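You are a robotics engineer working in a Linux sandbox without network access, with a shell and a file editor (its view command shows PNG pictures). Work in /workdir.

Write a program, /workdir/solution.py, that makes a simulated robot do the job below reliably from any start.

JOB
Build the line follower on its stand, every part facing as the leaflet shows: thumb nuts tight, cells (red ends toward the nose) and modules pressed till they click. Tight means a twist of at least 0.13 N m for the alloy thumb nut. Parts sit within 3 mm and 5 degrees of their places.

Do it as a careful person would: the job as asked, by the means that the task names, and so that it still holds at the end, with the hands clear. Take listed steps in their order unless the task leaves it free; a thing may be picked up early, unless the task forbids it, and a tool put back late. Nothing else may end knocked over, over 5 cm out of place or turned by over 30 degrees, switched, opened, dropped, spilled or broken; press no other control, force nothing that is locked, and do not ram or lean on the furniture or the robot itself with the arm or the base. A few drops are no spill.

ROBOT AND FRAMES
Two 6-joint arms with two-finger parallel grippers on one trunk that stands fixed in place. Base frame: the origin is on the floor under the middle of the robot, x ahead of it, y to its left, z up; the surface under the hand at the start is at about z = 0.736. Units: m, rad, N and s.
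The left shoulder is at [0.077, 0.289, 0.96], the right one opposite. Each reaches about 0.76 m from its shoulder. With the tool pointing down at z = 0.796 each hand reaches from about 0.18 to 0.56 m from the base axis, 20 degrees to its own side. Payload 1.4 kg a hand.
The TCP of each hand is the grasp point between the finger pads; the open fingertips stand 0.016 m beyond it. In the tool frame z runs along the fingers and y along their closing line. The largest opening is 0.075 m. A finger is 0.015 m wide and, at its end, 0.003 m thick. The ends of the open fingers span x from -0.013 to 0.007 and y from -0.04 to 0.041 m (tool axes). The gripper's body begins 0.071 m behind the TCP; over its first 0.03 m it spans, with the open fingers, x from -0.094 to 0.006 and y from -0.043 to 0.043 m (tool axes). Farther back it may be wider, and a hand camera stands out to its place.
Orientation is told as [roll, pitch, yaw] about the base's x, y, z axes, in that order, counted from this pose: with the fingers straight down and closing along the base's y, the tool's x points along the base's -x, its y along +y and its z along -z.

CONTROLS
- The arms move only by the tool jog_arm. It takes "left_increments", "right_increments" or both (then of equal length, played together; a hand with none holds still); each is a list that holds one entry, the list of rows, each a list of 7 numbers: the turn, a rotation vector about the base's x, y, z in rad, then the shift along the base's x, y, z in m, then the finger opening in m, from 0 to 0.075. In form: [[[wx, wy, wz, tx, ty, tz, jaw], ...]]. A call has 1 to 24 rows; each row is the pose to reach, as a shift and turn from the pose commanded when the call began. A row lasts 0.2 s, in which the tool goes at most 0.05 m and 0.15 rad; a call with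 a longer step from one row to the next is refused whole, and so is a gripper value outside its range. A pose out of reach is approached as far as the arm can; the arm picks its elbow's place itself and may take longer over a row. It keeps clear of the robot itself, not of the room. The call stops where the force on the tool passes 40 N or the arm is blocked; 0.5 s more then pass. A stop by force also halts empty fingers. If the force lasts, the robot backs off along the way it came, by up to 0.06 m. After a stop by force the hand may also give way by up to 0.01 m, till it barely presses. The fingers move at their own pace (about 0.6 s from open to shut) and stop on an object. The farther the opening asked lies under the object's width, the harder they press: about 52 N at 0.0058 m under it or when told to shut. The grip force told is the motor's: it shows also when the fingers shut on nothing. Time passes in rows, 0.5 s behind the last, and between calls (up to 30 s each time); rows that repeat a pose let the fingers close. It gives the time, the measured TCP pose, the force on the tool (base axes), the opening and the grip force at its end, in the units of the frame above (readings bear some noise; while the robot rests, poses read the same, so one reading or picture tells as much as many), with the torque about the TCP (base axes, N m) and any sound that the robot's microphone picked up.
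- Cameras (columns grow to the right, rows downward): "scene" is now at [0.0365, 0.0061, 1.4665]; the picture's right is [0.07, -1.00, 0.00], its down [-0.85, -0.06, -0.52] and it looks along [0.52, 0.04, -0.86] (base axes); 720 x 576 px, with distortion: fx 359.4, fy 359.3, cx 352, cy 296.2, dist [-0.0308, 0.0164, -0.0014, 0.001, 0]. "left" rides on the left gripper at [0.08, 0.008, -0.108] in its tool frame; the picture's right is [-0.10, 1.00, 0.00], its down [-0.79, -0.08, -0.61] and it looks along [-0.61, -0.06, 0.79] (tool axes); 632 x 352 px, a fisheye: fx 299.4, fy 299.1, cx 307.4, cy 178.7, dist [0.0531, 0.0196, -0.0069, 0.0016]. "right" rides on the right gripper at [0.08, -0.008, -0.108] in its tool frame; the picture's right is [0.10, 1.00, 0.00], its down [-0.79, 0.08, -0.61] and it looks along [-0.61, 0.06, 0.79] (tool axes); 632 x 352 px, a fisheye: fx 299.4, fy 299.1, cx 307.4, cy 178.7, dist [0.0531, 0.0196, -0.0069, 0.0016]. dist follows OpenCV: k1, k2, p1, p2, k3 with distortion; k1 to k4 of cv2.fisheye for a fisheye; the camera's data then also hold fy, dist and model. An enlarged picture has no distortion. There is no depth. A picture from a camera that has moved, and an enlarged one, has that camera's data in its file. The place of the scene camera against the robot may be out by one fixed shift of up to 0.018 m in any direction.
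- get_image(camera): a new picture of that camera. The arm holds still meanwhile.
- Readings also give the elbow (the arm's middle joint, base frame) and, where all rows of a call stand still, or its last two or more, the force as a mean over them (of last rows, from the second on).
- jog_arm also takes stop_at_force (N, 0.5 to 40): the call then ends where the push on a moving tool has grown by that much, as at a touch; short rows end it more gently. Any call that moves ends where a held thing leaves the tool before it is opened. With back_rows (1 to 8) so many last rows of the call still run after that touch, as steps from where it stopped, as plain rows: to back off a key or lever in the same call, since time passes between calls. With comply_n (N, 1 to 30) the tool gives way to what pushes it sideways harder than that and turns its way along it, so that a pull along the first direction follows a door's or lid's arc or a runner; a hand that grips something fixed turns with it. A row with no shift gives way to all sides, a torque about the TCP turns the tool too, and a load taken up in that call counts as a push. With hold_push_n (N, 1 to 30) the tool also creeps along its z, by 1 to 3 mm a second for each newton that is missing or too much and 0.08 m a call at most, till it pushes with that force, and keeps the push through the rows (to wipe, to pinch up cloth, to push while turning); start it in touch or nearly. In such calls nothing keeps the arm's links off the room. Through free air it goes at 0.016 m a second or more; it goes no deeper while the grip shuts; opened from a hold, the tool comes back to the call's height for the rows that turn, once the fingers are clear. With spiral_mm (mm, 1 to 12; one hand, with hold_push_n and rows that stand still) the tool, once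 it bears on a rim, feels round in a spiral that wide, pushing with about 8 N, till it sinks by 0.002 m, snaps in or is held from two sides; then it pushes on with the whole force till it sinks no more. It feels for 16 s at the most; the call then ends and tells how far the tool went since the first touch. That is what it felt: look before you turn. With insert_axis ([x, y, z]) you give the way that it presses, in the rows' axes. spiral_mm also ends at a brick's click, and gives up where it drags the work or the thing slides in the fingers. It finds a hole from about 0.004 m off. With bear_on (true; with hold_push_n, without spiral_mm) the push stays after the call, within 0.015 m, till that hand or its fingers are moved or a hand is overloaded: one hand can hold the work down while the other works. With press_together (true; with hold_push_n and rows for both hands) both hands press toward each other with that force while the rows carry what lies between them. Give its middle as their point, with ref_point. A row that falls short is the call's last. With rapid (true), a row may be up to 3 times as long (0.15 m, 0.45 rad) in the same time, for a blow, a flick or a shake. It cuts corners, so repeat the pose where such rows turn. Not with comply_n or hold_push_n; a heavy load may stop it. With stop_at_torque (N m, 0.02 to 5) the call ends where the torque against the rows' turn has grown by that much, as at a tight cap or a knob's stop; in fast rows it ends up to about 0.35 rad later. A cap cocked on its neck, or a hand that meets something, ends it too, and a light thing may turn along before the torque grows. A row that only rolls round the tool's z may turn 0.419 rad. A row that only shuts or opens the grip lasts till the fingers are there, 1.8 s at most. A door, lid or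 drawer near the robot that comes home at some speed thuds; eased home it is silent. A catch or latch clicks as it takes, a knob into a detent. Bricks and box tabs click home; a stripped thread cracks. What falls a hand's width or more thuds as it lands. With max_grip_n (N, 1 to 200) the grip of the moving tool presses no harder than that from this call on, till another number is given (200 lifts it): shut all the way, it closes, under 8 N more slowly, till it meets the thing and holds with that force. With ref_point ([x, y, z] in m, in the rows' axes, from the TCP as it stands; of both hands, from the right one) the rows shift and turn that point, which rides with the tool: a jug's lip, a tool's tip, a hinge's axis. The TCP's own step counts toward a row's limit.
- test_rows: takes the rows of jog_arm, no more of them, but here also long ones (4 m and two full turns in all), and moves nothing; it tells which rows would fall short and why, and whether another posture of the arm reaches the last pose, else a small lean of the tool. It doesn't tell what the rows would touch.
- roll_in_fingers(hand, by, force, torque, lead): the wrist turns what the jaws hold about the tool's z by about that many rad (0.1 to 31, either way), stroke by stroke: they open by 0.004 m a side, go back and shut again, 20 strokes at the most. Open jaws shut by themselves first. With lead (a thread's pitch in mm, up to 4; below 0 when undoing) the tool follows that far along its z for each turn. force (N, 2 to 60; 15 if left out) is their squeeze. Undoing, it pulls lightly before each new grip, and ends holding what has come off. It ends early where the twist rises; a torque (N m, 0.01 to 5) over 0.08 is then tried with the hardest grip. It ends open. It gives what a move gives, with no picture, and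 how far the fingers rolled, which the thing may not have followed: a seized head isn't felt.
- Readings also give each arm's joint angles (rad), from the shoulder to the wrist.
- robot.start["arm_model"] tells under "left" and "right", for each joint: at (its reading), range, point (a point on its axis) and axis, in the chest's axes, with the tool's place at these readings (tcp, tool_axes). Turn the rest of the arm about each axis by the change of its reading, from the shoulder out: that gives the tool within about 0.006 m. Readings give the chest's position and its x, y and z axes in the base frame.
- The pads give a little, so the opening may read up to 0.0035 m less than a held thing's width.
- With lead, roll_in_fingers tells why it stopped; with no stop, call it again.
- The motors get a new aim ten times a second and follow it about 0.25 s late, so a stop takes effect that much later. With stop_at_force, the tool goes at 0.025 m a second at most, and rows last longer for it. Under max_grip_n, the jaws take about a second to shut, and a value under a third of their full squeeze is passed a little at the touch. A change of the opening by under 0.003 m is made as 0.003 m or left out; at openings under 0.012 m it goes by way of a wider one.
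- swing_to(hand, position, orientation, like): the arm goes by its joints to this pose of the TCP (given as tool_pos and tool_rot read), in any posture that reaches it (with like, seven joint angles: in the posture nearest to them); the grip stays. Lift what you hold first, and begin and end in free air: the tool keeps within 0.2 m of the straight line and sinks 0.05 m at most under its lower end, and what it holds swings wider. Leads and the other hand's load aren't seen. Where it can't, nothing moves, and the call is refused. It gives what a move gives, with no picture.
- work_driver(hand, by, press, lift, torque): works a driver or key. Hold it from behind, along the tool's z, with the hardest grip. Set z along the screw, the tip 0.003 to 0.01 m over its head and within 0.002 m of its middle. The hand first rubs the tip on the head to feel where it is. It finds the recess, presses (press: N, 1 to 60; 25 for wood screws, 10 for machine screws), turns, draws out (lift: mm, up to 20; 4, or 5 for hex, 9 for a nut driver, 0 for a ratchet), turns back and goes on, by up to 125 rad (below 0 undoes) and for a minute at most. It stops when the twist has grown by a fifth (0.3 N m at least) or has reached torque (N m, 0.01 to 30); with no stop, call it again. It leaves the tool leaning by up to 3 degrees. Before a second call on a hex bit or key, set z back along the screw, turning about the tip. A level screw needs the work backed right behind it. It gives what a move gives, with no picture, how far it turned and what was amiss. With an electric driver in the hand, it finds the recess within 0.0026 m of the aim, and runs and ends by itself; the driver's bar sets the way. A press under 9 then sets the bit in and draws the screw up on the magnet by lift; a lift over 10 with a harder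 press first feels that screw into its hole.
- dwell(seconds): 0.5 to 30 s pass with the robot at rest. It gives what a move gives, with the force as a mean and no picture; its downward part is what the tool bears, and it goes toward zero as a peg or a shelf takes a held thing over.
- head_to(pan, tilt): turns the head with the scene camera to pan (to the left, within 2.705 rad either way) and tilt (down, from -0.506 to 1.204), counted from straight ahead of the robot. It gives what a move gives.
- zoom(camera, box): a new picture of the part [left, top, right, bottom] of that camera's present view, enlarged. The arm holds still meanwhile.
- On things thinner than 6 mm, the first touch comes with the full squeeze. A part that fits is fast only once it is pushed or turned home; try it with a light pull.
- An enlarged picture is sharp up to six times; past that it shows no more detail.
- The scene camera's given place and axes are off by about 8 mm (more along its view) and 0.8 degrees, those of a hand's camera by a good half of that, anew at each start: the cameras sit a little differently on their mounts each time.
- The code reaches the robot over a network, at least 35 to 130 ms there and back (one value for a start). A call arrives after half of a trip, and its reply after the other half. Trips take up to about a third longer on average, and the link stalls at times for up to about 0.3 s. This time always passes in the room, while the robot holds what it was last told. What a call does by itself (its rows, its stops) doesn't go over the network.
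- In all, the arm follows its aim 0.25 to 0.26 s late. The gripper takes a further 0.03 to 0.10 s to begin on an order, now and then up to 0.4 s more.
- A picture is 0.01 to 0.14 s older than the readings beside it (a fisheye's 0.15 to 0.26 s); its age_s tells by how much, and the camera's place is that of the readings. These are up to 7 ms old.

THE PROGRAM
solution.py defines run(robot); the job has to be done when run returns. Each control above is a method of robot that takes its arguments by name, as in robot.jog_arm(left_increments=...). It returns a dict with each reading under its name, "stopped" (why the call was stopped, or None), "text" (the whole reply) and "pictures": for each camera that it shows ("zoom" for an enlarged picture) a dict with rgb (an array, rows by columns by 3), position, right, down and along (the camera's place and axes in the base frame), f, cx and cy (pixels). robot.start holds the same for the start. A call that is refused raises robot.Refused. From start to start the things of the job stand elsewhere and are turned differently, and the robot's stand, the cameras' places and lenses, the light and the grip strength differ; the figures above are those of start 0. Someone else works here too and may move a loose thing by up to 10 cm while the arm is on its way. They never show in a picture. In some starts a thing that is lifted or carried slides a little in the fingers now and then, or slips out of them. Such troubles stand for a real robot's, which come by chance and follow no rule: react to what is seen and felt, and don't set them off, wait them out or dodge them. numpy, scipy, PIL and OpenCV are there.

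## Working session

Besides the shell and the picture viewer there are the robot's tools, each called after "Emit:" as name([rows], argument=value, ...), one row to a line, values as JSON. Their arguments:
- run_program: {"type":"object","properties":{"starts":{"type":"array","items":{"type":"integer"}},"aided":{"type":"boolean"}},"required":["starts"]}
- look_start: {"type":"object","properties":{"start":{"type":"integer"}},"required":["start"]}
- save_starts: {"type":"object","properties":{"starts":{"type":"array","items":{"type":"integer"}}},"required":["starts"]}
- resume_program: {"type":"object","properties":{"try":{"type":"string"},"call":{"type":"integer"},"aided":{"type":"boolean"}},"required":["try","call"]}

Start 0 reads:
time: 0.0
left_tool_pos: [0.3112, 0.1163, 0.9829]
left_tool_rot: [-0.005, 0.0, -0.012]
left_ft_force: [-0.5, -0.1, -0.5]
left_wrist_torque: [-0.02, -0.01, 0.01]
left_finger_gap: 0.075
left_grasp_force: 0.0
left_joint angles: [0.555, 0.29, 0.0, 1.48, 1.37, 1.567, 0.545]
left_elbow: [0.1412, 0.25, 1.213]
right_tool_pos: [0.2631, -0.4598, 0.9806]
right_tool_rot: [0.003, 0.014, -0.012]
right_ft_force: [0.2, -0.2, -0.4]
right_wrist_torque: [0.02, 0.01, -0.01]
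right_finger_gap: 0.075
right_grasp_force: 0.0
right_joint angles: [-0.572, 0.096, 0.0, 1.724, 1.333, 1.574, -0.56]
right_elbow: [0.0979, -0.3251, 1.223]
chest position: [-0.0001, 0.0, 0.9599]
chest axes: [[1.0, 0.0, 0.0], [0.0, 1.0, 0.0], [0.0, 0.0, 1.0]]
head pan, tilt: [0.073, 1.028]
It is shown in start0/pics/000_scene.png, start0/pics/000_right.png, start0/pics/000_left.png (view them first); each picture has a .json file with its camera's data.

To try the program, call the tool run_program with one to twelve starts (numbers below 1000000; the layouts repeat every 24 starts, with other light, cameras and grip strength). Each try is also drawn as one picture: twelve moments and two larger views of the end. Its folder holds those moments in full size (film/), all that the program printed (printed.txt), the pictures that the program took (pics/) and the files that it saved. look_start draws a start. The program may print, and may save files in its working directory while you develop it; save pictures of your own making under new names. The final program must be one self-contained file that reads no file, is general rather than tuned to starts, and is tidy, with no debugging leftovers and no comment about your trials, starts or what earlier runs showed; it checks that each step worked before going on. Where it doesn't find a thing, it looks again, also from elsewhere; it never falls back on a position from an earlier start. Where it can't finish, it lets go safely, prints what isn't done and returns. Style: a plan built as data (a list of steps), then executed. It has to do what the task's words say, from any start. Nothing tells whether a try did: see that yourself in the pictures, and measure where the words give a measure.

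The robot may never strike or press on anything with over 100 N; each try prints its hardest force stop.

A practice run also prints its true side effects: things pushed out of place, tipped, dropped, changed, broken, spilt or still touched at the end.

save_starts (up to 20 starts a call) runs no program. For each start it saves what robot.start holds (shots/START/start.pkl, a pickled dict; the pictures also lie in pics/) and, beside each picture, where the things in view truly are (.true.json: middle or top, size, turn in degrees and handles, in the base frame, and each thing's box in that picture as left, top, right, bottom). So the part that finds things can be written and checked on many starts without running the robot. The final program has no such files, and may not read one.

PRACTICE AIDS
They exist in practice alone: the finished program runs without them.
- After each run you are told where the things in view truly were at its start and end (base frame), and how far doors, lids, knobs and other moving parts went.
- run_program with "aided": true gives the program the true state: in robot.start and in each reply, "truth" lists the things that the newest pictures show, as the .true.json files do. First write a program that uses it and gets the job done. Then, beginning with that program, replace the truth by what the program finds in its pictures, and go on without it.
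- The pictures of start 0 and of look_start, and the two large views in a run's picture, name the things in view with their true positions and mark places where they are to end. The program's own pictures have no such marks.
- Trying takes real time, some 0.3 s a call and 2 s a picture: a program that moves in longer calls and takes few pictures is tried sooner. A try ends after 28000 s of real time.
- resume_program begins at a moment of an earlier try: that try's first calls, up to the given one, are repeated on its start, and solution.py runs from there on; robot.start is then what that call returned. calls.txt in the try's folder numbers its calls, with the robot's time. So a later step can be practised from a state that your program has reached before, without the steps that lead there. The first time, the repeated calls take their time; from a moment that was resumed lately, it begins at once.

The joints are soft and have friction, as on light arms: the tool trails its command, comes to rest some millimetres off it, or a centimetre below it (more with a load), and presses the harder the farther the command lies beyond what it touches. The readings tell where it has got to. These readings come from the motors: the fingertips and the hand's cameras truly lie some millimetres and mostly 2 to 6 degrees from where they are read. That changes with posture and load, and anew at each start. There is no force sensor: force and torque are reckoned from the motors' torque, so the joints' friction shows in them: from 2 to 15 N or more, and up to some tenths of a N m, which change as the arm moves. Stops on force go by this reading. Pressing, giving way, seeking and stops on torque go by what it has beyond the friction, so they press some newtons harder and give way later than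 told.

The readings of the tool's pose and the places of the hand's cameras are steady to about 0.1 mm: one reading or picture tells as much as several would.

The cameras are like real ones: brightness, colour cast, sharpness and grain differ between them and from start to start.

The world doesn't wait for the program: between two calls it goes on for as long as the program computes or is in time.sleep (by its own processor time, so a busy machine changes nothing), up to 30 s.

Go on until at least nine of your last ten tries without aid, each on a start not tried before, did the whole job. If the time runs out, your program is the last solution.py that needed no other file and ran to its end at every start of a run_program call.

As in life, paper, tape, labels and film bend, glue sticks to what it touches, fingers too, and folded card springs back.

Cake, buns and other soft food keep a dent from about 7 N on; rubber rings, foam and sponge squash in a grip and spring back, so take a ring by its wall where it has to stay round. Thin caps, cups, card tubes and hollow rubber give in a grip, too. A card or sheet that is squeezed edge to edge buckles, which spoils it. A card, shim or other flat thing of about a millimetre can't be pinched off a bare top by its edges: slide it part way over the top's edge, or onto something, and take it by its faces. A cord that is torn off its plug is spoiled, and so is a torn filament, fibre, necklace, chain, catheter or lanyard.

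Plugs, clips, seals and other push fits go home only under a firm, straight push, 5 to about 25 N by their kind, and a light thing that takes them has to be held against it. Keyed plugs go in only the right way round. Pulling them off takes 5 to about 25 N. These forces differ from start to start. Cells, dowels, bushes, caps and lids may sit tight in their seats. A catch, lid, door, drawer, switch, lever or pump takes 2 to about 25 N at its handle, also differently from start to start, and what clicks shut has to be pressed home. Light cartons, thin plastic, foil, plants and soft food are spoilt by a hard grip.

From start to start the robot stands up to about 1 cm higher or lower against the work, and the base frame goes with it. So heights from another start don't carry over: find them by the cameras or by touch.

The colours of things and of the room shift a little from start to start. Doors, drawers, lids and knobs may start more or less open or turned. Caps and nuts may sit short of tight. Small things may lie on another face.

```bash
cd /workdir; ls -laR . | head -50; cat start0/pics/*.json; nproc; free -g
```

```text
.:
total 16
drwxr-xr-x  4 agent agent 4096 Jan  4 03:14 .
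drwxr-xr-x 22 root  root  4096 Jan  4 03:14 ..
drwxr-xr-x  2 agent agent 4096 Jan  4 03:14 pics
drwxr-xr-x  3 agent agent 4096 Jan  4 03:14 start0

./pics:
total 8
drwxr-xr-x 2 agent agent 4096 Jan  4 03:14 .
drwxr-xr-x 4 agent agent 4096 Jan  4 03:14 ..

./start0:
total 12
drwxr-xr-x 3 agent agent 4096 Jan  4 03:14 .
drwxr-xr-x 4 agent agent 4096 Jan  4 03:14 ..
drwxr-xr-x 2 agent agent 4096 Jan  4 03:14 pics

./start0/pics:
total 1196
drwxr-xr-x 2 agent agent   4096 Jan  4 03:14 .
drwxr-xr-x 3 agent agent   4096 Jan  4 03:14 ..
-rw-r--r-- 1 agent agent    271 Jan  1  1970 000_left.json
-rw-r--r-- 1 agent agent 343320 Jan  1  1970 000_left.png
-rw-r--r-- 1 agent agent    271 Jan  1  1970 000_right.json
-rw-r--r-- 1 agent agent 248825 Jan  1  1970 000_right.png
-rw-r--r-- 1 agent agent    275 Jan  1  1970 000_scene.json
-rw-r--r-- 1 agent agent 610098 Jan  1  1970 000_scene.png
{"position": [0.2325, 0.1271, 1.091], "right": [0.1087, 0.994, -0.0045], "down": [0.786, -0.0832, 0.6125], "along": [0.6086, -0.0702, -0.7904], "f": 299.4, "cx": 307.4, "cy": 178.7, "fy": 299.1, "dist": [0.0531, 0.0196, -0.0069, 0.0016], "model": "fisheye", "age_s": 0.2}{"position": [0.184, -0.4668, 1.0899], "right": [-0.0857, 0.9963, 0.0051], "down": [0.7953, 0.0653, 0.6026], "along": [0.6, 0.0557, -0.7981], "f": 299.4, "cx": 307.4, "cy": 178.7, "fy": 299.1, "dist": [0.0531, 0.0196, -0.0069, 0.0016], "model": "fisheye", "age_s": 0.231}{"position": [0.0365, 0.0061, 1.4665], "right": [0.0735, -0.9973, 0.0], "down": [-0.8536, -0.0629, -0.5172], "along": [0.5158, 0.038, -0.8559], "f": 359.4, "cx": 352.0, "cy": 296.2, "fy": 359.3, "dist": [-0.0308, 0.0164, -0.0014, 0.001, 0], "model": "radial", "age_s": 0.095}2
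               total        used        free      shared  buff/cache   available
Mem:               3           0           3           0           0           3
Swap:              0           0           0
```

View /workdir/start0/pics/000_scene.png

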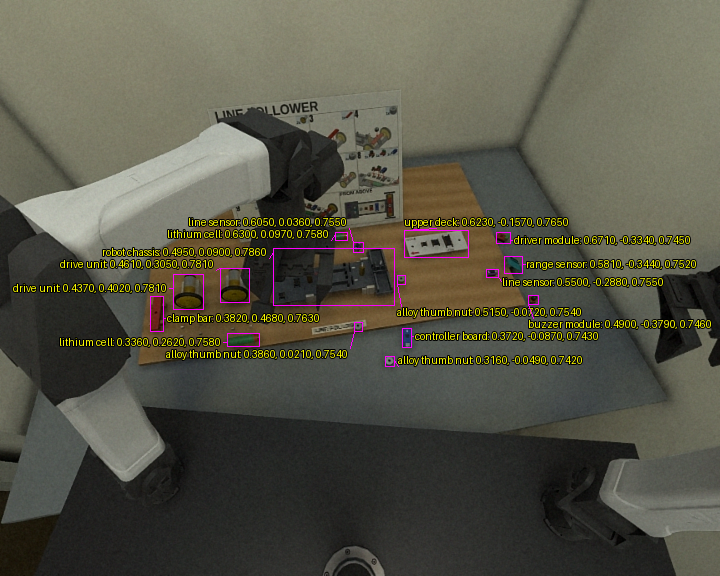

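View /workdir/start0/pics/000_left.png

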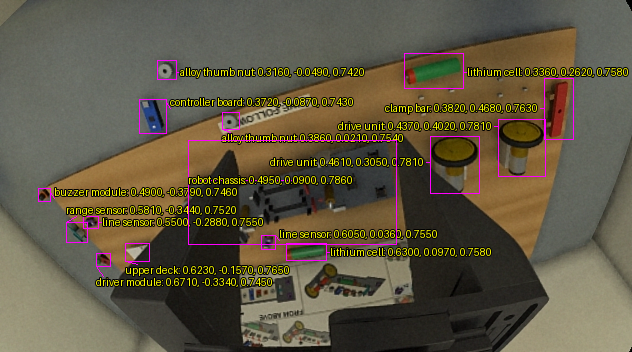

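View /workdir/start0/pics/000_right.png

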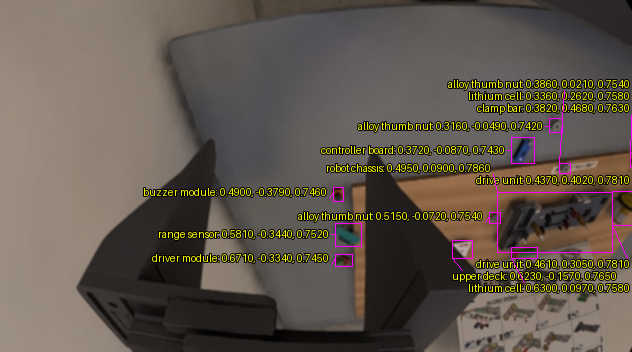

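Emit:
save_starts(starts=[0,1,2,3,4,5,6,7,8,9,10,11,12,13,14,15,16,17,18,19])

```text
shots/0: start.pkl, pics/000_scene.true.json, pics/000_right.true.json, pics/000_left.true.json
shots/1: start.pkl, pics/000_scene.true.json, pics/000_right.true.json, pics/000_left.true.json
shots/2: start.pkl, pics/000_scene.true.json, pics/000_right.true.json, pics/000_left.true.json
shots/3: start.pkl, pics/000_scene.true.json, pics/000_right.true.json, pics/000_left.true.json
shots/4: start.pkl, pics/000_scene.true.json, pics/000_right.true.json, pics/000_left.true.json
shots/5: start.pkl, pics/000_scene.true.json, pics/000_right.true.json, pics/000_left.true.json
shots/6: start.pkl, pics/000_scene.true.json, pics/000_right.true.json, pics/000_left.true.json
shots/7: start.pkl, pics/000_scene.true.json, pics/000_right.true.json, pics/000_left.true.json
shots/8: start.pkl, pics/000_scene.true.json, pics/000_right.true.json, pics/000_left.true.json
shots/9: start.pkl, pics/000_scene.true.json, pics/000_right.true.json, pics/000_left.true.json
shots/10: start.pkl, pics/000_scene.true.json, pics/000_right.true.json, pics/000_left.true.json
shots/11: start.pkl, pics/000_scene.true.json, pics/000_right.true.json, pics/000_left.true.json
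shots/12: start.pkl, pics/000_scene.true.json, pics/000_right.true.json, pics/000_left.true.json
shots/13: start.pkl, pics/000_scene.true.json, pics/000_right.true.json, pics/000_left.true.json
shots/14: start.pkl, pics/000_scene.true.json, pics/000_right.true.json, pics/000_left.true.json
shots/15: start.pkl, pics/000_scene.true.json, pics/000_right.true.json, pics/000_left.true.json
shots/16: start.pkl, pics/000_scene.true.json, pics/000_right.true.json, pics/000_left.true.json
shots/17: start.pkl, pics/000_scene.true.json, pics/000_right.true.json, pics/000_left.true.json
shots/18: start.pkl, pics/000_scene.true.json, pics/000_right.true.json, pics/000_left.true.json
shots/19: start.pkl, pics/000_scene.true.json, pics/000_right.true.json, pics/000_left.true.json
```

```bash
cd /workdir; ls -R shots | head -30; cat shots/0/pics/*scene.true.json; python3 -c "
import pickle
d=pickle.load(open('shots/0/start.pkl','rb'))
for k,v in d.items():
    if k!='pictures': print(k,':',v)
print(d['pictures'].keys())
print({k:(v if k!='rgb' else v.shape) for k,v in d['pictures']['scene'].items()})
"; python3 --version; pip list 2>/dev/null
```

```text
shots:
0
1
10
11
12
13
14
15
16
17
18
19
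2
3
4
5
6
7
8
9

shots/0:
pics
start.pkl

shots/0/pics:
000_left.json
000_left.png
000_left.true.json
{"time_s": 0.0, "things": [{"name": "drive unit", "centre": [0.437, 0.402, 0.781], "size": [0.06, 0.066, 0.06], "yaw": -76.0, "tilt": 9, "foot_top_z": [0.746, 0.815], "box": [173, 274, 203, 309]}, {"name": "drive unit", "centre": [0.461, 0.305, 0.781], "size": [0.06, 0.066, 0.06], "yaw": -76.0, "tilt": 9, "foot_top_z": [0.746, 0.815], "box": [220, 268, 249, 302]}, {"name": "clamp bar", "centre": [0.382, 0.468, 0.763], "size": [0.018, 0.084, 0.006], "yaw": -76.0, "tilt": 0, "foot_top_z": [0.76, 0.766], "box": [150, 296, 163, 331]}, {"name": "upper deck", "centre": [0.623, -0.157, 0.765], "size": [0.148, 0.058, 0.009], "yaw": -76.0, "tilt": 0, "foot_top_z": [0.76, 0.769], "box": [404, 230, 468, 257]}, {"name": "lithium cell", "centre": [0.336, 0.262, 0.758], "size": [0.065, 0.018, 0.018], "yaw": 105.0, "tilt": 0, "foot_top_z": [0.748, 0.767], "box": [227, 333, 259, 346]}, {"name": "line sensor", "centre": [0.605, 0.036, 0.755], "size": [0.016, 0.024, 0.014], "yaw": 65.0, "tilt": 0, "foot_top_z": [0.748, 0.762], "box": [353, 242, 363, 252]}, {"name": "lithium cell", "centre": [0.63, 0.097, 0.758], "size": [0.065, 0.018, 0.018], "yaw": 100.0, "tilt": 0, "foot_top_z": [0.748, 0.767], "box": [335, 232, 347, 240]}, {"name": "line sensor", "centre": [0.55, -0.288, 0.755], "size": [0.016, 0.024, 0.014], "yaw": 10.0, "tilt": 0, "foot_top_z": [0.748, 0.762], "box": [486, 269, 498, 277]}, {"name": "alloy thumb nut", "centre": [0.515, -0.072, 0.754], "size": [0.018, 0.018, 0.012], "yaw": 22.0, "tilt": 0, "foot_top_z": [0.748, 0.76], "box": [397, 275, 405, 284]}, {"name": "alloy thumb nut", "centre": [0.316, -0.049, 0.742], "size": [0.018, 0.018, 0.012], "yaw": -24.0, "tilt": 0, "foot_top_z":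 [0.736, 0.748], "box": [385, 356, 394, 366]}, {"name": "alloy thumb nut", "centre": [0.386, 0.021, 0.754], "size": [0.018, 0.018, 0.012], "yaw": 14.0, "tilt": 0, "foot_top_z": [0.748, 0.76], "box": [354, 322, 362, 331]}, {"name": "controller board", "centre": [0.372, -0.087, 0.743], "size": [0.018, 0.045, 0.014], "yaw": -89.0, "tilt": 0, "foot_top_z": [0.736, 0.75], "box": [402, 328, 411, 347]}, {"name": "driver module", "centre": [0.671, -0.334, 0.745], "size": [0.02, 0.028, 0.018], "yaw": 149.0, "tilt": 0, "foot_top_z": [0.736, 0.754], "box": [496, 232, 510, 243]}, {"name": "buzzer module", "centre": [0.49, -0.379, 0.746], "size": [0.016, 0.016, 0.018], "yaw": 16.0, "tilt": 0, "foot_top_z": [0.736, 0.755], "box": [528, 295, 538, 304]}, {"name": "range sensor", "centre": [0.581, -0.344, 0.752], "size": [0.016, 0.045, 0.031], "yaw": -76.0, "tilt": 80, "foot_top_z": [0.732, 0.771], "box": [504, 256, 522, 273]}, {"name": "robot chassis", "centre": [0.495, 0.09, 0.786], "size": [0.268, 0.124, 0.062], "yaw": -76.0, "tilt": 0, "foot_top_z": [0.755, 0.816], "box": [273, 248, 394, 305]}]}stopped : None
text : time: 0.0
left_tool_pos: [0.3112, 0.1163, 0.9829]
left_tool_rot: [-0.005, 0.0, -0.012]
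left_ft_force: [-0.5, -0.1, -0.5]
left_wrist_torque: [-0.02, -0.01, 0.01]
left_finger_gap: 0.075
left_grasp_force: 0.0
left_joint angles: [0.555, 0.29, 0.0, 1.48, 1.37, 1.567, 0.545]
left_elbow: [0.1412, 0.25, 1.213]
right_tool_pos: [0.2631, -0.4598, 0.9806]
right_tool_rot: [0.003, 0.014, -0.012]
right_ft_force: [0.2, -0.2, -0.4]
right_wrist_torque: [0.02, 0.01, -0.01]
right_finger_gap: 0.075
right_grasp_force: 0.0
right_joint angles: [-0.572, 0.096, 0.0, 1.724, 1.333, 1.574, -0.56]
right_elbow: [0.0979, -0.3251, 1.223]
chest position: [-0.0001, 0.0, 0.9599]
chest axes: [[1.0, 0.0, 0.0], [0.0, 1.0, 0.0], [0.0, 0.0, 1.0]]
head pan, tilt: [0.073, 1.028]
time : 0.0
left_tool_pos : [0.3112, 0.1163, 0.9829]
left_tool_rot : [-0.005, 0.0, -0.012]
left_ft_force : [-0.5, -0.1, -0.5]
left_wrist_torque : [-0.02, -0.01, 0.01]
left_finger_gap : 0.075
left_grasp_force : 0.0
left_joint angles : [0.555, 0.29, 0.0, 1.48, 1.37, 1.567, 0.545]
left_elbow : [0.1412, 0.25, 1.213]
right_tool_pos : [0.2631, -0.4598, 0.9806]
right_tool_rot : [0.003, 0.014, -0.012]
right_ft_force : [0.2, -0.2, -0.4]
right_wrist_torque : [0.02, 0.01, -0.01]
right_finger_gap : 0.075
right_grasp_force : 0.0
right_joint angles : [-0.572, 0.096, 0.0, 1.724, 1.333, 1.574, -0.56]
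right_elbow : [0.0979, -0.3251, 1.223]
chest position : [-0.0001, 0.0, 0.9599]
chest axes : [[1.0, 0.0, 0.0], [0.0, 1.0, 0.0], [0.0, 0.0, 1.0]]
head pan, tilt : [0.073, 1.028]
arm_model : {'left': {'at': [0.55554, 0.29025, 0.0, 1.47952, 1.37026, 1.56678, 0.54384], 'range': [[-2.58309, 3.01942], [-1.53589, 2.05949], [0.0, 0.0], [0.03491, 3.05433], [-1.53589, 1.53589], [0.03491, 3.10669], [-2.05949, 2.05949]], 'point': [[0.06, 0.3, -0.0409], [0.077, 0.2894, 0.0], [0.077, 0.2894, 0.0], [0.1412, 0.2496, 0.253], [0.3553, 0.1167, 0.2634], [0.389, 0.0958, 0.1894], [0.3554, 0.1165, 0.1541]], 'axis': [[0.0, 0.0, -1.0], [0.5274, 0.8496, 0.0], [0.0, 0.0, 0.0], [0.5274, 0.8496, 0.0], [0.5274, 0.8496, 0.0], [0.8496, -0.5274, 0.0017], [0.0007, 0.0044, 1.0]], 'slides': [False, False, False, False, False, False, False], 'tcp': [0.3113, 0.1164, 0.0231], 'tool_axes': [[-0.9999, 0.0117, 0.0006], [0.0117, 0.9999, -0.0044], [-0.0007, -0.0044, -1.0]]}, 'right': {'at': [-0.57282, 0.09634, 0.0, 1.72456, 1.33378, 1.57464, -0.56077], 'range': [[-2.58309, 3.01942], [-1.53589, 2.05949], [0.0, 0.0], [0.03491, 3.05433], [-1.53589, 1.53589], [0.03491, 3.10669], [-2.05949, 2.05949]], 'point': [[0.06, -0.3, -0.0409], [0.0768, -0.3108, 0.0], [0.0768, -0.3108, 0.0], [0.0982, -0.3246, 0.2628], [0.3101, -0.4613, 0.2603], [0.3425, -0.4822, 0.1858], [0.3088, -0.4606, 0.151]], 'axis': [[0.0, 0.0, 1.0], [0.542, 0.8404, 0.0], [0.0, 0.0, 0.0], [0.542, 0.8404, 0.0], [0.542, 0.8404, 0.0], [-0.8403, 0.542, 0.0131], [-0.0131, 0.0039, -0.9999]], 'slides': [False, False, False, False, False, False, False], 'tcp': [0.2631, -0.4596, 0.0206], 'tool_axes': [[-0.9998, 0.012, 0.0132], [0.0121, 0.9999, 0.0038], [-0.0131, 0.0039, -0.9999]]}}
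dict_keys(['scene', 'right', 'left'])
{'position': array([0.0365, 0.0061, 1.4665]), 'right': array([ 0.0735, -0.9973,  0.    ]), 'down': array([-0.8536, -0.0629, -0.5172]), 'along': array([ 0.5158,  0.038 , -0.8559]), 'f': 359.4, 'cx': 352.0, 'cy': 296.2, 'fy': 359.3, 'dist': array([-0.0308,  0.0164, -0.0014,  0.001 ,  0.    ]), 'model': 'radial', 'age_s': 0.095, 'rgb': (576, 720, 3)}
Python 3.13.15
```

```bash
cd /workdir; python3 -c "
import cv2,numpy,scipy,PIL
print(cv2.__version__,numpy.__version__,scipy.__version__,PIL.__version__)
import importlib
for m in ['matplotlib','skimage','sklearn','torch','numba','mujoco']:
    print(m, importlib.util.find_spec(m) is not None)
"; which gcc g++ cc
python3 -c "
import json,glob
for s in range(20):
    T={}
    print('---',s)
    d=json.load(open(f'shots/{s}/pics/000_scene.true.json'))['things']
    for c in ['left','right']:
        for t in json.load(open(f'shots/{s}/pics/000_{c}.true.json'))['things']:
            if not any(u['centre']==t['centre'] for u in d): t['name']+='*'; d.append(t)
    for t in d:
        print('  %-18s'%t['name'],t['centre'],t['size'],t['yaw'],t['tilt'],t['foot_top_z'], {k:v for k,v in t.items() if k not in ('name','centre','size','yaw','tilt','foot_top_z','box')} or '')
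" | head -150
```

```text
4.12.0 2.3.5 1.16.1 12.3.0
matplotlib False
skimage False
sklearn False
torch False
numba False
mujoco True
--- 0
  drive unit         [0.437, 0.402, 0.781] [0.06, 0.066, 0.06] -76.0 9 [0.746, 0.815] 
  drive unit         [0.461, 0.305, 0.781] [0.06, 0.066, 0.06] -76.0 9 [0.746, 0.815] 
  clamp bar          [0.382, 0.468, 0.763] [0.018, 0.084, 0.006] -76.0 0 [0.76, 0.766] 
  upper deck         [0.623, -0.157, 0.765] [0.148, 0.058, 0.009] -76.0 0 [0.76, 0.769] 
  lithium cell       [0.336, 0.262, 0.758] [0.065, 0.018, 0.018] 105.0 0 [0.748, 0.767] 
  line sensor        [0.605, 0.036, 0.755] [0.016, 0.024, 0.014] 65.0 0 [0.748, 0.762] 
  lithium cell       [0.63, 0.097, 0.758] [0.065, 0.018, 0.018] 100.0 0 [0.748, 0.767] 
  line sensor        [0.55, -0.288, 0.755] [0.016, 0.024, 0.014] 10.0 0 [0.748, 0.762] 
  alloy thumb nut    [0.515, -0.072, 0.754] [0.018, 0.018, 0.012] 22.0 0 [0.748, 0.76] 
  alloy thumb nut    [0.316, -0.049, 0.742] [0.018, 0.018, 0.012] -24.0 0 [0.736, 0.748] 
  alloy thumb nut    [0.386, 0.021, 0.754] [0.018, 0.018, 0.012] 14.0 0 [0.748, 0.76] 
  controller board   [0.372, -0.087, 0.743] [0.018, 0.045, 0.014] -89.0 0 [0.736, 0.75] 
  driver module      [0.671, -0.334, 0.745] [0.02, 0.028, 0.018] 149.0 0 [0.736, 0.754] 
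  buzzer module      [0.49, -0.379, 0.746] [0.016, 0.016, 0.018] 16.0 0 [0.736, 0.755] 
  range sensor       [0.581, -0.344, 0.752] [0.016, 0.045, 0.031] -76.0 80 [0.732, 0.771] 
  robot chassis      [0.495, 0.09, 0.786] [0.268, 0.124, 0.062] -76.0 0 [0.755, 0.816] 
--- 1
  drive unit         [0.531, 0.173, 0.78] [0.06, 0.066, 0.06] -95.0 9 [0.745, 0.814] 
  drive unit         [0.523, 0.074, 0.78] [0.06, 0.066, 0.06] -95.0 9 [0.745, 0.814] 
  clamp bar          [0.5, 0.253, 0.762] [0.018, 0.084, 0.006] -95.0 0 [0.759, 0.765] 
  upper deck         [0.529, -0.417, 0.764] [0.148, 0.058, 0.009] -95.0 0 [0.759, 0.768] 
  lithium cell       [0.316, -0.123, 0.745] [0.065, 0.018, 0.018] -66.0 126 [0.732, 0.758] 
  line sensor        [0.462, -0.322, 0.755] [0.016, 0.024, 0.014] 100.0 0 [0.747, 0.762] 
  lithium cell       [0.434, 0.073, 0.757] [0.065, 0.018, 0.018] -95.0 6 [0.746, 0.767] 
  line sensor        [0.31, -0.255, 0.743] [0.016, 0.024, 0.014] 23.0 0 [0.735, 0.75] 
  alloy thumb nut    [0.401, -0.109, 0.753] [0.018, 0.018, 0.012] -14.0 0 [0.747, 0.759] 
  alloy thumb nut    [0.435, -0.511, 0.753] [0.018, 0.018, 0.012] 27.0 0 [0.747, 0.759] 
  alloy thumb nut    [0.49, -0.533, 0.753] [0.018, 0.018, 0.012] -79.0 0 [0.747, 0.759] 
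  controller board   [0.347, -0.426, 0.755] [0.018, 0.045, 0.014] 17.0 0 [0.747, 0.762] 
  driver module      [0.381, -0.239, 0.757] [0.02, 0.028, 0.018] 103.0 0 [0.747, 0.766] 
  buzzer module      [0.587, -0.466, 0.757] [0.016, 0.016, 0.018] 25.0 0 [0.747, 0.766] 
  range sensor       [0.482, -0.618, 0.743] [0.016, 0.045, 0.031] 57.0 90 [0.735, 0.752] 
--- 2
  drive unit         [0.548, 0.145, 0.787] [0.06, 0.066, 0.06] -98.0 9 [0.753, 0.822] 
  drive unit         [0.534, 0.046, 0.787] [0.06, 0.066, 0.06] -98.0 9 [0.753, 0.822] 
  clamp bar          [0.521, 0.227, 0.77] [0.018, 0.084, 0.006] -98.0 0 [0.767, 0.773] 
  upper deck         [0.514, -0.444, 0.771] [0.148, 0.058, 0.009] -98.0 0 [0.767, 0.776] 
  lithium cell       [0.385, -0.081, 0.764] [0.065, 0.018, 0.018] 44.0 0 [0.755, 0.773] 
  line sensor        [0.595, -0.193, 0.762] [0.016, 0.024, 0.014] 132.0 0 [0.755, 0.769] 
  lithium cell       [0.445, 0.05, 0.764] [0.065, 0.018, 0.018] -98.0 6 [0.754, 0.774] 
  line sensor        [0.43, -0.532, 0.762] [0.016, 0.024, 0.014] 71.0 0 [0.755, 0.769] 
  alloy thumb nut    [0.586, -0.352, 0.761] [0.018, 0.018, 0.012] -173.0 0 [0.755, 0.767] 
  alloy thumb nut    [0.223, -0.404, 0.749] [0.018, 0.018, 0.012] 89.0 0 [0.743, 0.755] 
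  alloy thumb nut    [0.386, -0.559, 0.761] [0.018, 0.018, 0.012] -111.0 0 [0.755, 0.767] 
  controller board   [0.298, -0.295, 0.75] [0.018, 0.045, 0.014] -63.0 0 [0.743, 0.757] 
  driver module      [0.475, -0.587, 0.764] [0.02, 0.028, 0.018] 131.0 0 [0.755, 0.773] 
  buzzer module      [0.364, -0.516, 0.764] [0.016, 0.016, 0.018] 80.0 0 [0.755, 0.773] 
  range sensor       [0.596, -0.501, 0.763] [0.016, 0.045, 0.031] -33.0 90 [0.755, 0.771] 
  robot chassis      [0.487, -0.166, 0.792] [0.268, 0.124, 0.062] -98.0 0 [0.761, 0.823] 
--- 3
  drive unit         [0.613, 0.167, 0.779] [0.06, 0.066, 0.06] -99.0 9 [0.745, 0.814] 
  drive unit         [0.597, 0.068, 0.779] [0.06, 0.066, 0.06] -99.0 9 [0.745, 0.814] 
  clamp bar          [0.589, 0.249, 0.762] [0.018, 0.084, 0.006] -100.0 0 [0.759, 0.765] 
  upper deck         [0.562, -0.421, 0.763] [0.148, 0.058, 0.009] -100.0 0 [0.759, 0.768] 
  lithium cell       [0.462, 0.108, 0.756] [0.065, 0.018, 0.018] 84.0 0 [0.747, 0.765] 
  line sensor        [0.44, -0.304, 0.754] [0.016, 0.024, 0.014] -100.0 0 [0.747, 0.761] 
  lithium cell       [0.675, -0.029, 0.756] [0.065, 0.018, 0.018] -163.0 0 [0.747, 0.765] 
  line sensor        [0.66, -0.434, 0.754] [0.016, 0.024, 0.014] 24.0 0 [0.747, 0.761] 
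  alloy thumb nut    [0.573, -0.316, 0.753] [0.018, 0.018, 0.012] 71.0 0 [0.747, 0.759] 
  alloy thumb nut    [0.361, -0.529, 0.753] [0.018, 0.018, 0.012] -5.0 0 [0.747, 0.759] 
  alloy thumb nut    [0.44, -0.609, 0.741] [0.018, 0.018, 0.012] 149.0 0 [0.735, 0.747] 
  controller board   [0.411, -0.352, 0.754] [0.018, 0.045, 0.014] -96.0 0 [0.747, 0.761] 
  driver module      [0.355, -0.573, 0.744] [0.02, 0.028, 0.018] 112.0 0 [0.735, 0.753] 
  buzzer module      [0.501, -0.38, 0.756] [0.016, 0.016, 0.018] -14.0 0 [0.747, 0.765] 
  range sensor       [0.316, -0.498, 0.743] [0.016, 0.045, 0.031] 132.0 90 [0.735, 0.751] 
  robot chassis      [0.543, -0.143, 0.784] [0.268, 0.124, 0.062] -100.0 0 [0.753, 0.815] 
--- 4
  drive unit         [0.498, 0.417, 0.792] [0.06, 0.066, 0.06] -83.0 9 [0.758, 0.827] 
  drive unit         [0.51, 0.317, 0.792] [0.06, 0.066, 0.06] -83.0 9 [0.758, 0.827] 
  clamp bar          [0.452, 0.489, 0.775] [0.018, 0.084, 0.006] -83.0 0 [0.772, 0.778] 
  upper deck         [0.613, -0.162, 0.776] [0.148, 0.058, 0.009] -83.0 0 [0.772, 0.781] 
  lithium cell       [0.395, 0.561, 0.757] [0.065, 0.018, 0.018] 138.0 0 [0.748, 0.766] 
  line sensor        [0.43, 0.038, 0.767] [0.016, 0.024, 0.014] -167.0 0 [0.76, 0.774] 
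  lithium cell       [0.423, 0.299, 0.769] [0.065, 0.018, 0.018] -83.0 6 [0.759, 0.779] 
  line sensor        [0.376, -0.014, 0.755] [0.016, 0.024, 0.014] -110.0 0 [0.748, 0.762] 
  alloy thumb nut    [0.643, -0.054, 0.766] [0.018, 0.018, 0.012] 178.0 0 [0.76, 0.772] 
  alloy thumb nut    [0.54, -0.364, 0.754] [0.018, 0.018, 0.012] -123.0 180 [0.748, 0.76] 
  alloy thumb nut    [0.502, -0.262, 0.766] [0.018, 0.018, 0.012] 56.0 0 [0.76, 0.772] 
  controller board   [0.415, -0.303, 0.755] [0.018, 0.045, 0.014] 0.0 0 [0.748, 0.762] 
  driver module      [0.631, -0.281, 0.769] [0.02, 0.028, 0.018] -55.0 0 [0.76, 0.778] 
  buzzer module      [0.459, -0.313, 0.769] [0.016, 0.016, 0.018] 0.0 0 [0.76, 0.778] 
  range sensor       [0.387, -0.254, 0.756] [0.016, 0.045, 0.031] -99.0 90 [0.748, 0.764] 
  robot chassis      [0.517, 0.1, 0.797] [0.268, 0.124, 0.062] -83.0 0 [0.766, 0.828] 
--- 5
  drive unit         [0.511, 0.385, 0.788] [0.06, 0.066, 0.06] -87.0 9 [0.754, 0.823] 
  drive unit         [0.516, 0.285, 0.788] [0.06, 0.066, 0.06] -87.0 9 [0.754, 0.823] 
  clamp bar          [0.47, 0.46, 0.771] [0.018, 0.084, 0.006] -87.0 0 [0.768, 0.774] 
  upper deck         [0.586, -0.201, 0.773] [0.148, 0.058, 0.009] -87.0 0 [0.768, 0.777] 
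  lithium cell       [0.374, 0.367, 0.765] [0.065, 0.018, 0.018] 135.0 81 [0.755, 0.776] 
  line sensor        [0.643, -0.069, 0.763] [0.016, 0.024, 0.014] -170.0 0 [0.756, 0.77] 
  lithium cell       [0.607, 0.117, 0.765] [0.065, 0.018, 0.018] 60.0 9 [0.755, 0.776] 
  line sensor        [0.45, -0.265, 0.763] [0.016, 0.024, 0.014] 32.0 0 [0.756, 0.77] 
  alloy thumb nut    [0.636, -0.109, 0.762] [0.018, 0.018, 0.012] -32.0 0 [0.756, 0.768] 
  alloy thumb nut    [0.366, -0.11, 0.75] [0.018, 0.018, 0.012] 22.0 0 [0.744, 0.756] 
  alloy thumb nut    [0.526, -0.395, 0.75] [0.018, 0.018, 0.012] 18.0 0 [0.744, 0.756] 
  controller board   [0.502, -0.226, 0.763] [0.018, 0.045, 0.014] -167.0 0 [0.756, 0.77] 
  driver module      [0.587, -0.312, 0.765] [0.02, 0.028, 0.018] -141.0 0 [0.756, 0.774] 
  buzzer module      [0.324, -0.287, 0.752] [0.016, 0.016, 0.018] 39.0 104 [0.742, 0.762] 
  range sensor       [0.422, -0.366, 0.764] [0.016, 0.045, 0.031] -97.0 90 [0.756, 0.772] 
--- 6
  drive unit         [0.523, 0.401, 0.782] [0.06, 0.066, 0.06] -85.0 9 [0.747, 0.816] 
  drive unit         [0.532, 0.301, 0.782] [0.06, 0.066, 0.06] -85.0 9 [0.747, 0.816] 
  clamp bar          [0.479, 0.474, 0.764] [0.018, 0.084, 0.006] -85.0 0 [0.761, 0.767] 
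  upper deck         [0.621, -0.181, 0.766] [0.148, 0.058, 0.009] -85.0 0 [0.761, 0.77] 
  lithium cell       [0.402, 0.137, 0.758] [0.065, 0.018, 0.018] 81.0 9 [0.748, 0.769] 
  line sensor        [0.474, -0.114, 0.756] [0.016, 0.024, 0.014] 27.0 0 [0.749, 0.763] 
  lithium cell       [0.61, 0.29, 0.758] [0.065, 0.018, 0.018] 107.0 9 [0.748, 0.769] 
  line sensor        [0.398, -0.135, 0.744] [0.016, 0.024, 0.014] -136.0 0 [0.737, 0.751] 
  alloy thumb nut    [0.65, -0.039, 0.755] [0.018, 0.018, 0.012] -162.0 0 [0.749, 0.761] 
  alloy thumb nut    [0.377, -0.009, 0.743] [0.018, 0.018, 0.012] -70.0 0 [0.737, 0.749] 
  alloy thumb nut    [0.444, -0.034, 0.755] [0.018, 0.018, 0.012] -1.0 0 [0.749, 0.761] 
  controller board   [0.487, -0.351, 0.756] [0.018, 0.045, 0.014] -112.0 0 [0.749, 0.763] 
  driver module      [0.534, -0.251, 0.758] [0.02, 0.028, 0.018] 23.0 0 [0.749, 0.767] 
  buzzer module      [0.521, -0.166, 0.759] [0.016, 0.016, 0.018] -117.0 0 [0.749, 0.768] 
  range sensor       [0.465, -0.221, 0.757] [0.016, 0.045, 0.031] 144.0 90 [0.749, 0.765] 
  robot chassis      [0.533, 0.083, 0.787] [0.268, 0.124, 0.062] -85.0 0 [0.756, 0.817] 
--- 7
  drive unit         [0.455, 0.394, 0.78] [0.06, 0.066, 0.06] -76.0 9 [0.745, 0.814] 
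  drive unit         [0.478, 0.296, 0.78] [0.06, 0.066, 0.06] -76.0 9 [0.745, 0.814] 
  clamp bar          [0.4, 0.46, 0.763] [0.018, 0.084, 0.006] -77.0 0 [0.76, 0.766] 
  upper deck         [0.637, -0.168, 0.764] [0.148, 0.058, 0.009] -77.0 0 [0.76, 0.769] 
  lithium cell       [0.355, 0.231, 0.757] [0.065, 0.018, 0.018] 75.0 0 [0.748, 0.766] 
  line sensor        [0.641, 0.039, 0.755] [0.016, 0.024, 0.014] -125.0 0 [0.748, 0.762] 
  lithium cell       [0.393, 0.268, 0.757] [0.065, 0.018, 0.018] -77.0 6 [0.747, 0.767] 
  line sensor        [0.334, 0.078, 0.743] [0.016, 0.024, 0.014] 69.0 0 [0.736, 0.75] 
  alloy thumb nut    [0.549, -0.125, 0.754] [0.018, 0.018, 0.012] 1.0 0 [0.748, 0.76] 
  alloy thumb nut    [0.598, -0.375, 0.744] [0.018, 0.018, 0.012] 79.0 90 [0.732, 0.756] 
  alloy thumb nut    [0.402, -0.163, 0.742] [0.018, 0.018, 0.012] 131.0 180 [0.736, 0.748] 
  controller board   [0.603, -0.29, 0.755] [0.018, 0.045, 0.014] -7.0 0 [0.748, 0.762] 
  driver module      [0.511, -0.377, 0.745] [0.02, 0.028, 0.018] -80.0 0 [0.736, 0.754] 
  buzzer module      [0.464, -0.381, 0.745] [0.016, 0.016, 0.018] 148.0 0 [0.736, 0.754] 
  range sensor       [0.658, -0.351, 0.744] [0.016, 0.045, 0.031] 62.0 90 [0.736, 0.752] 
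  robot chassis      [0.511, 0.081, 0.785] [0.268, 0.124, 0.062] -77.0 0 [0.754, 0.816] 
--- 8
  drive unit         [0.507, 0.421, 0.777] [0.06, 0.066, 0.06] -84.0 9 [0.742, 0.811] 
  drive unit         [0.517, 0.321, 0.777] [0.06, 0.066, 0.06] -84.0 9 [0.742, 0.811] 
  clamp bar          [0.461, 0.493, 0.76] [0.018, 0.084, 0.006] -84.0 0 [0.757, 0.763] 
  upper deck         [0.615, -0.159, 0.761] [0.148, 0.058, 0.009] -84.0 0 [0.757, 0.766] 
  lithium cell       [0.426, 0.56, 0.742] [0.065, 0.018, 0.018] -106.0 11 [0.731, 0.753] 
  line sensor        [0.491, -0.077, 0.752] [0.016, 0.024, 0.014] 140.0 0 [0.745, 0.759] 
  lithium cell       [0.43, 0.304, 0.754] [0.065, 0.018, 0.018] -84.0 6 [0.744, 0.764] 
  line sensor        [0.674, -0.166, 0.752] [0.016, 0.024, 0.014] -123.0 0 [0.745, 0.759] 
  alloy thumb nut    [0.61, 0.192, 0.751] [0.018, 0.018, 0.012] -132.0 0 [0.745, 0.757] 
  alloy thumb nut    [0.422, 0.131, 0.751] [0.018, 0.018, 0.012] 170.0 0 [0.745, 0.757] 
  alloy thumb nut    [0.431, -0.101, 0.751] [0.018, 0.018, 0.012] -157.0 0 [0.745, 0.757] 
  controller board   [0.674, -0.346, 0.739] [0.018, 0.045, 0.014] 136.0 176 [0.73, 0.747] 
  driver module      [0.518, -0.36, 0.739] [0.02, 0.028, 0.018] -53.0 158 [0.725, 0.753] 
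  buzzer module      [0.369, 0.043, 0.742] [0.016, 0.016, 0.018] 178.0 180 [0.733, 0.751] 
  range sensor       [0.397, -0.228, 0.741] [0.016, 0.045, 0.031] 162.0 90 [0.733, 0.749] which: no gcc in (/usr/local/sbin:/usr/local/bin:/usr/sbin:/usr/bin:/sbin:/bin)
which: no g++ in (/usr/local/sbin:/usr/local/bin:/usr/sbin:/usr/bin:/sbin:/bin)
which: no cc in (/usr/local/sbin:/usr/local/bin:/usr/sbin:/usr/bin:/sbin:/bin)
Traceback (most recent call last):
  File "<string>", line 11, in <module>
    print('  %-18s'%t['name'],t['centre'],t['size'],t['yaw'],t['tilt'],t['foot_top_z'], {k:v for k,v in t.items() if k not in ('name','centre','size','yaw','tilt','foot_top_z','box')} or '')
    ~~~~~^^^^^^^^^^^^^^^^^^^^^^^^^^^^^^^^^^^^^^^^^^^^^^^^^^^^^^^^^^^^^^^^^^^^^^^^^^^^^^^^^^^^^^^^^^^^^^^^^^^^^^^^^^^^^^^^^^^^^^^^^^^^^^^^^^^^^^^^^^^^^^^^^^^^^^^^^^^^^^^^^^^^^^^^^^^^^^^^^^^^^
BrokenPipeError: [Errno 32] Broken pipe
```

```bash
cd /workdir; python3 -c "
import cv2,numpy as np
ims=[cv2.imread(f'shots/{s}/pics/000_scene.png')[60:440,60:700] for s in range(12)]
rows=[np.hstack(ims[i:i+3]) for i in range(0,12,3)]
cv2.imwrite('pics/m1.png',np.vstack(rows))
"
```

```text
(no output)
```

View /workdir/pics/m1.png

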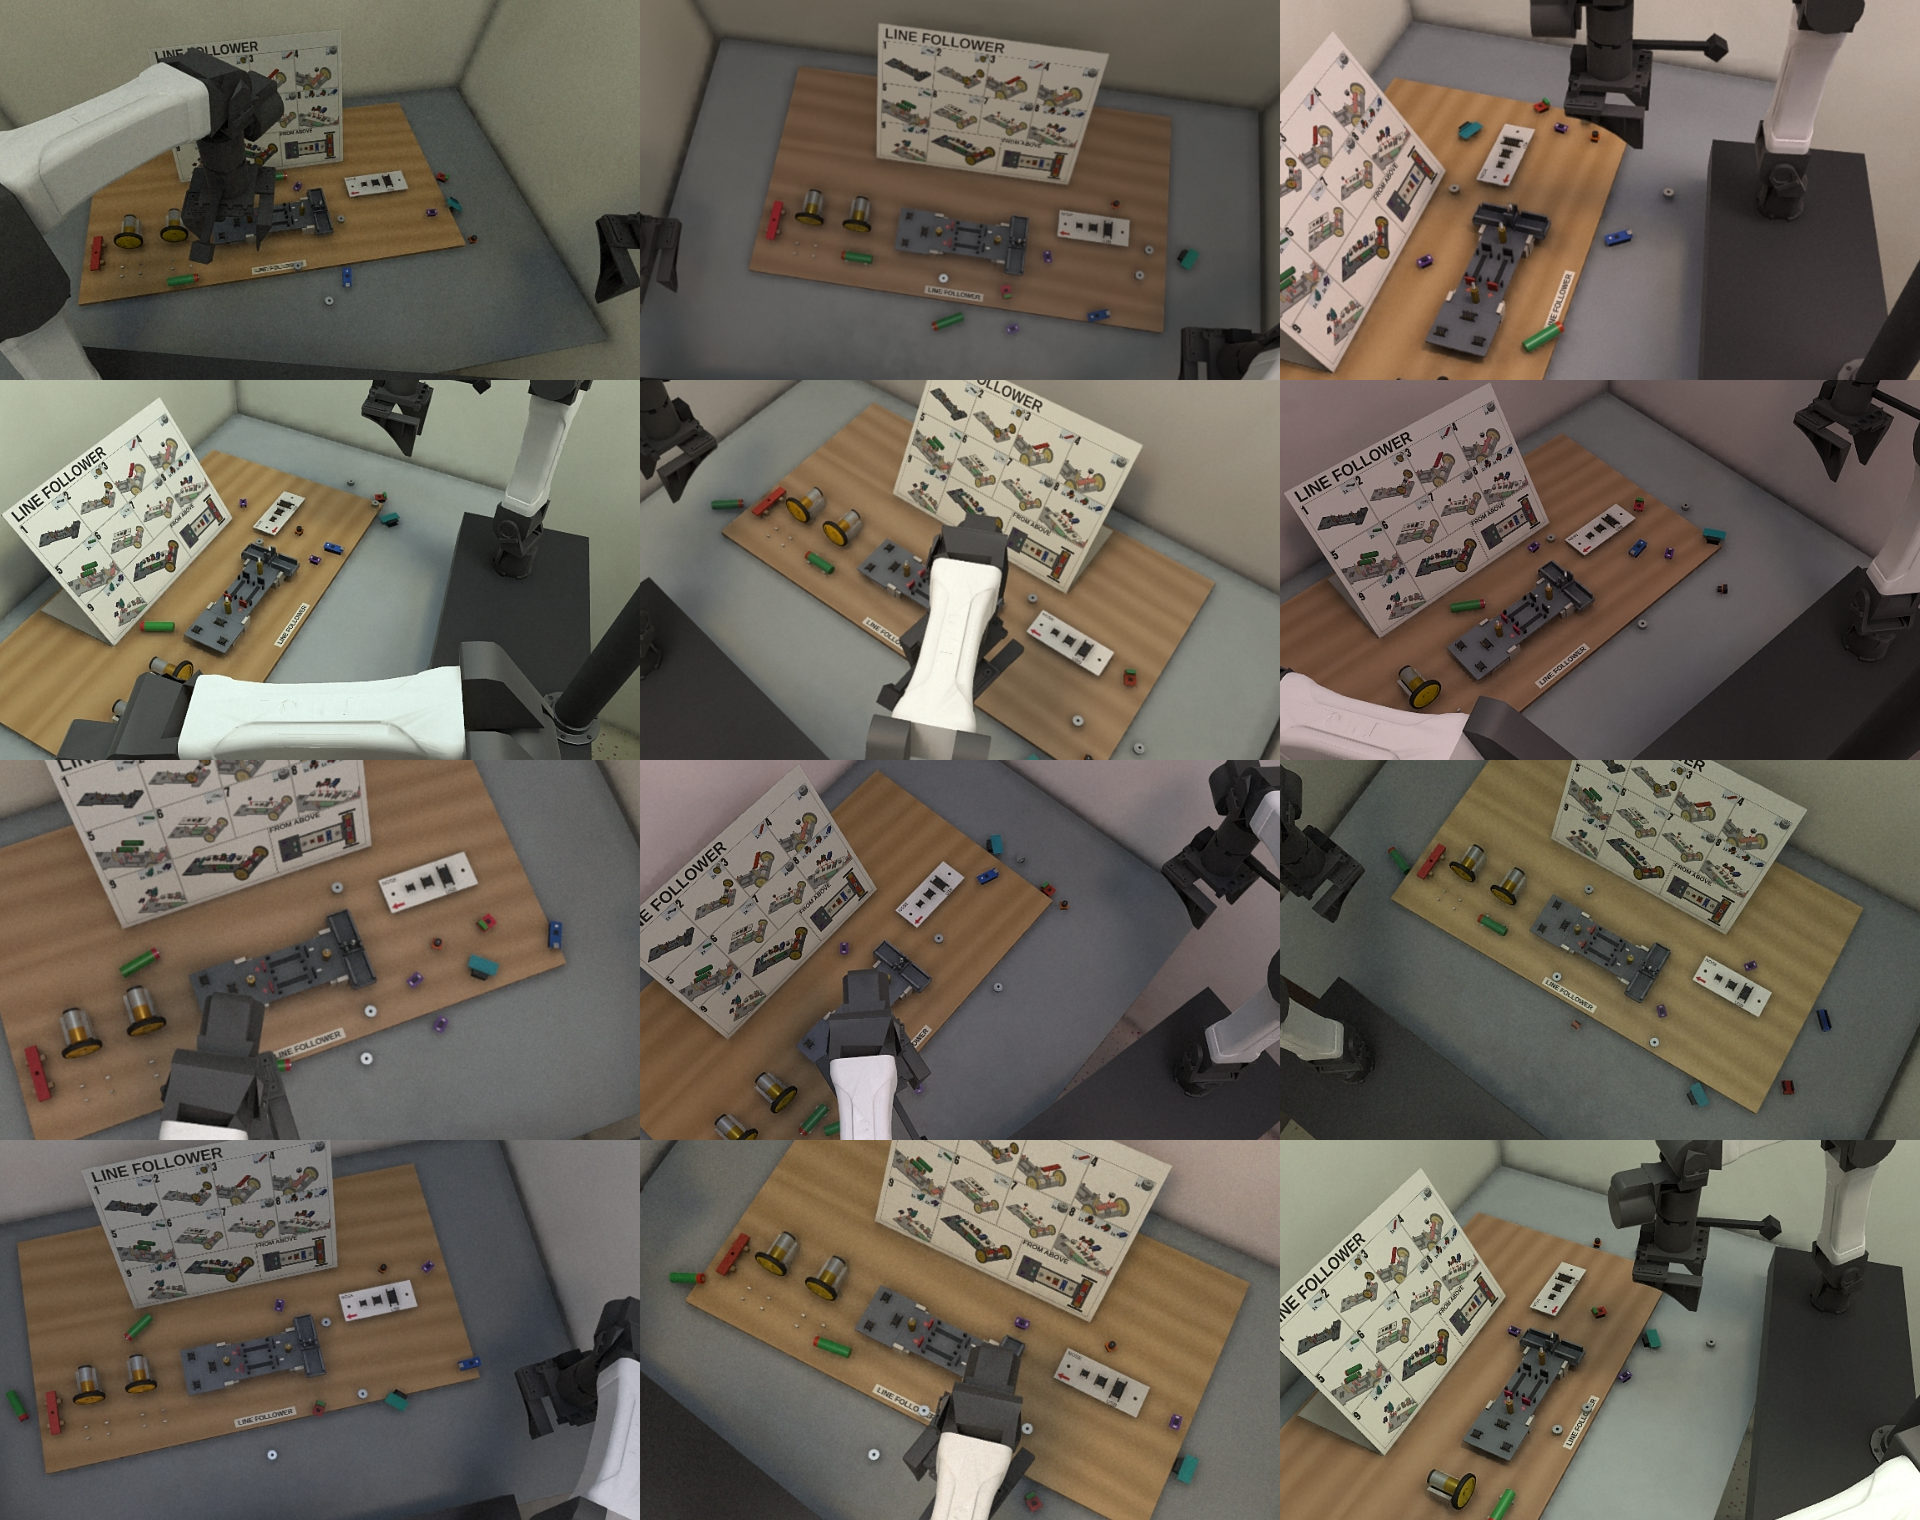

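Emit:
save_starts(starts=[20,21,22,23,24,25,26,27,28,29,30,31,48,49,50,51,72,73,1000,1001])

```text
shots/20: start.pkl, pics/000_scene.true.json, pics/000_right.true.json, pics/000_left.true.json
shots/21: start.pkl, pics/000_scene.true.json, pics/000_right.true.json, pics/000_left.true.json
shots/22: start.pkl, pics/000_scene.true.json, pics/000_right.true.json, pics/000_left.true.json
shots/23: start.pkl, pics/000_scene.true.json, pics/000_right.true.json, pics/000_left.true.json
shots/24: start.pkl, pics/000_scene.true.json, pics/000_right.true.json, pics/000_left.true.json
shots/25: start.pkl, pics/000_scene.true.json, pics/000_right.true.json, pics/000_left.true.json
shots/26: start.pkl, pics/000_scene.true.json, pics/000_right.true.json, pics/000_left.true.json
shots/27: start.pkl, pics/000_scene.true.json, pics/000_right.true.json, pics/000_left.true.json
shots/28: start.pkl, pics/000_scene.true.json, pics/000_right.true.json, pics/000_left.true.json
shots/29: start.pkl, pics/000_scene.true.json, pics/000_right.true.json, pics/000_left.true.json
shots/30: start.pkl, pics/000_scene.true.json, pics/000_right.true.json, pics/000_left.true.json
shots/31: start.pkl, pics/000_scene.true.json, pics/000_right.true.json, pics/000_left.true.json
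shots/48: start.pkl, pics/000_scene.true.json, pics/000_right.true.json, pics/000_left.true.json
shots/49: start.pkl, pics/000_scene.true.json, pics/000_right.true.json, pics/000_left.true.json
shots/50: start.pkl, pics/000_scene.true.json, pics/000_right.true.json, pics/000_left.true.json
shots/51: start.pkl, pics/000_scene.true.json, pics/000_right.true.json, pics/000_left.true.json
shots/72: start.pkl, pics/000_scene.true.json, pics/000_right.true.json, pics/000_left.true.json
shots/73: start.pkl, pics/000_scene.true.json, pics/000_right.true.json, pics/000_left.true.json
shots/1000: start.pkl, pics/000_scene.true.json, pics/000_right.true.json, pics/000_left.true.json
shots/1001: start.pkl, pics/000_scene.true.json, pics/000_right.true.json, pics/000_left.true.json
```

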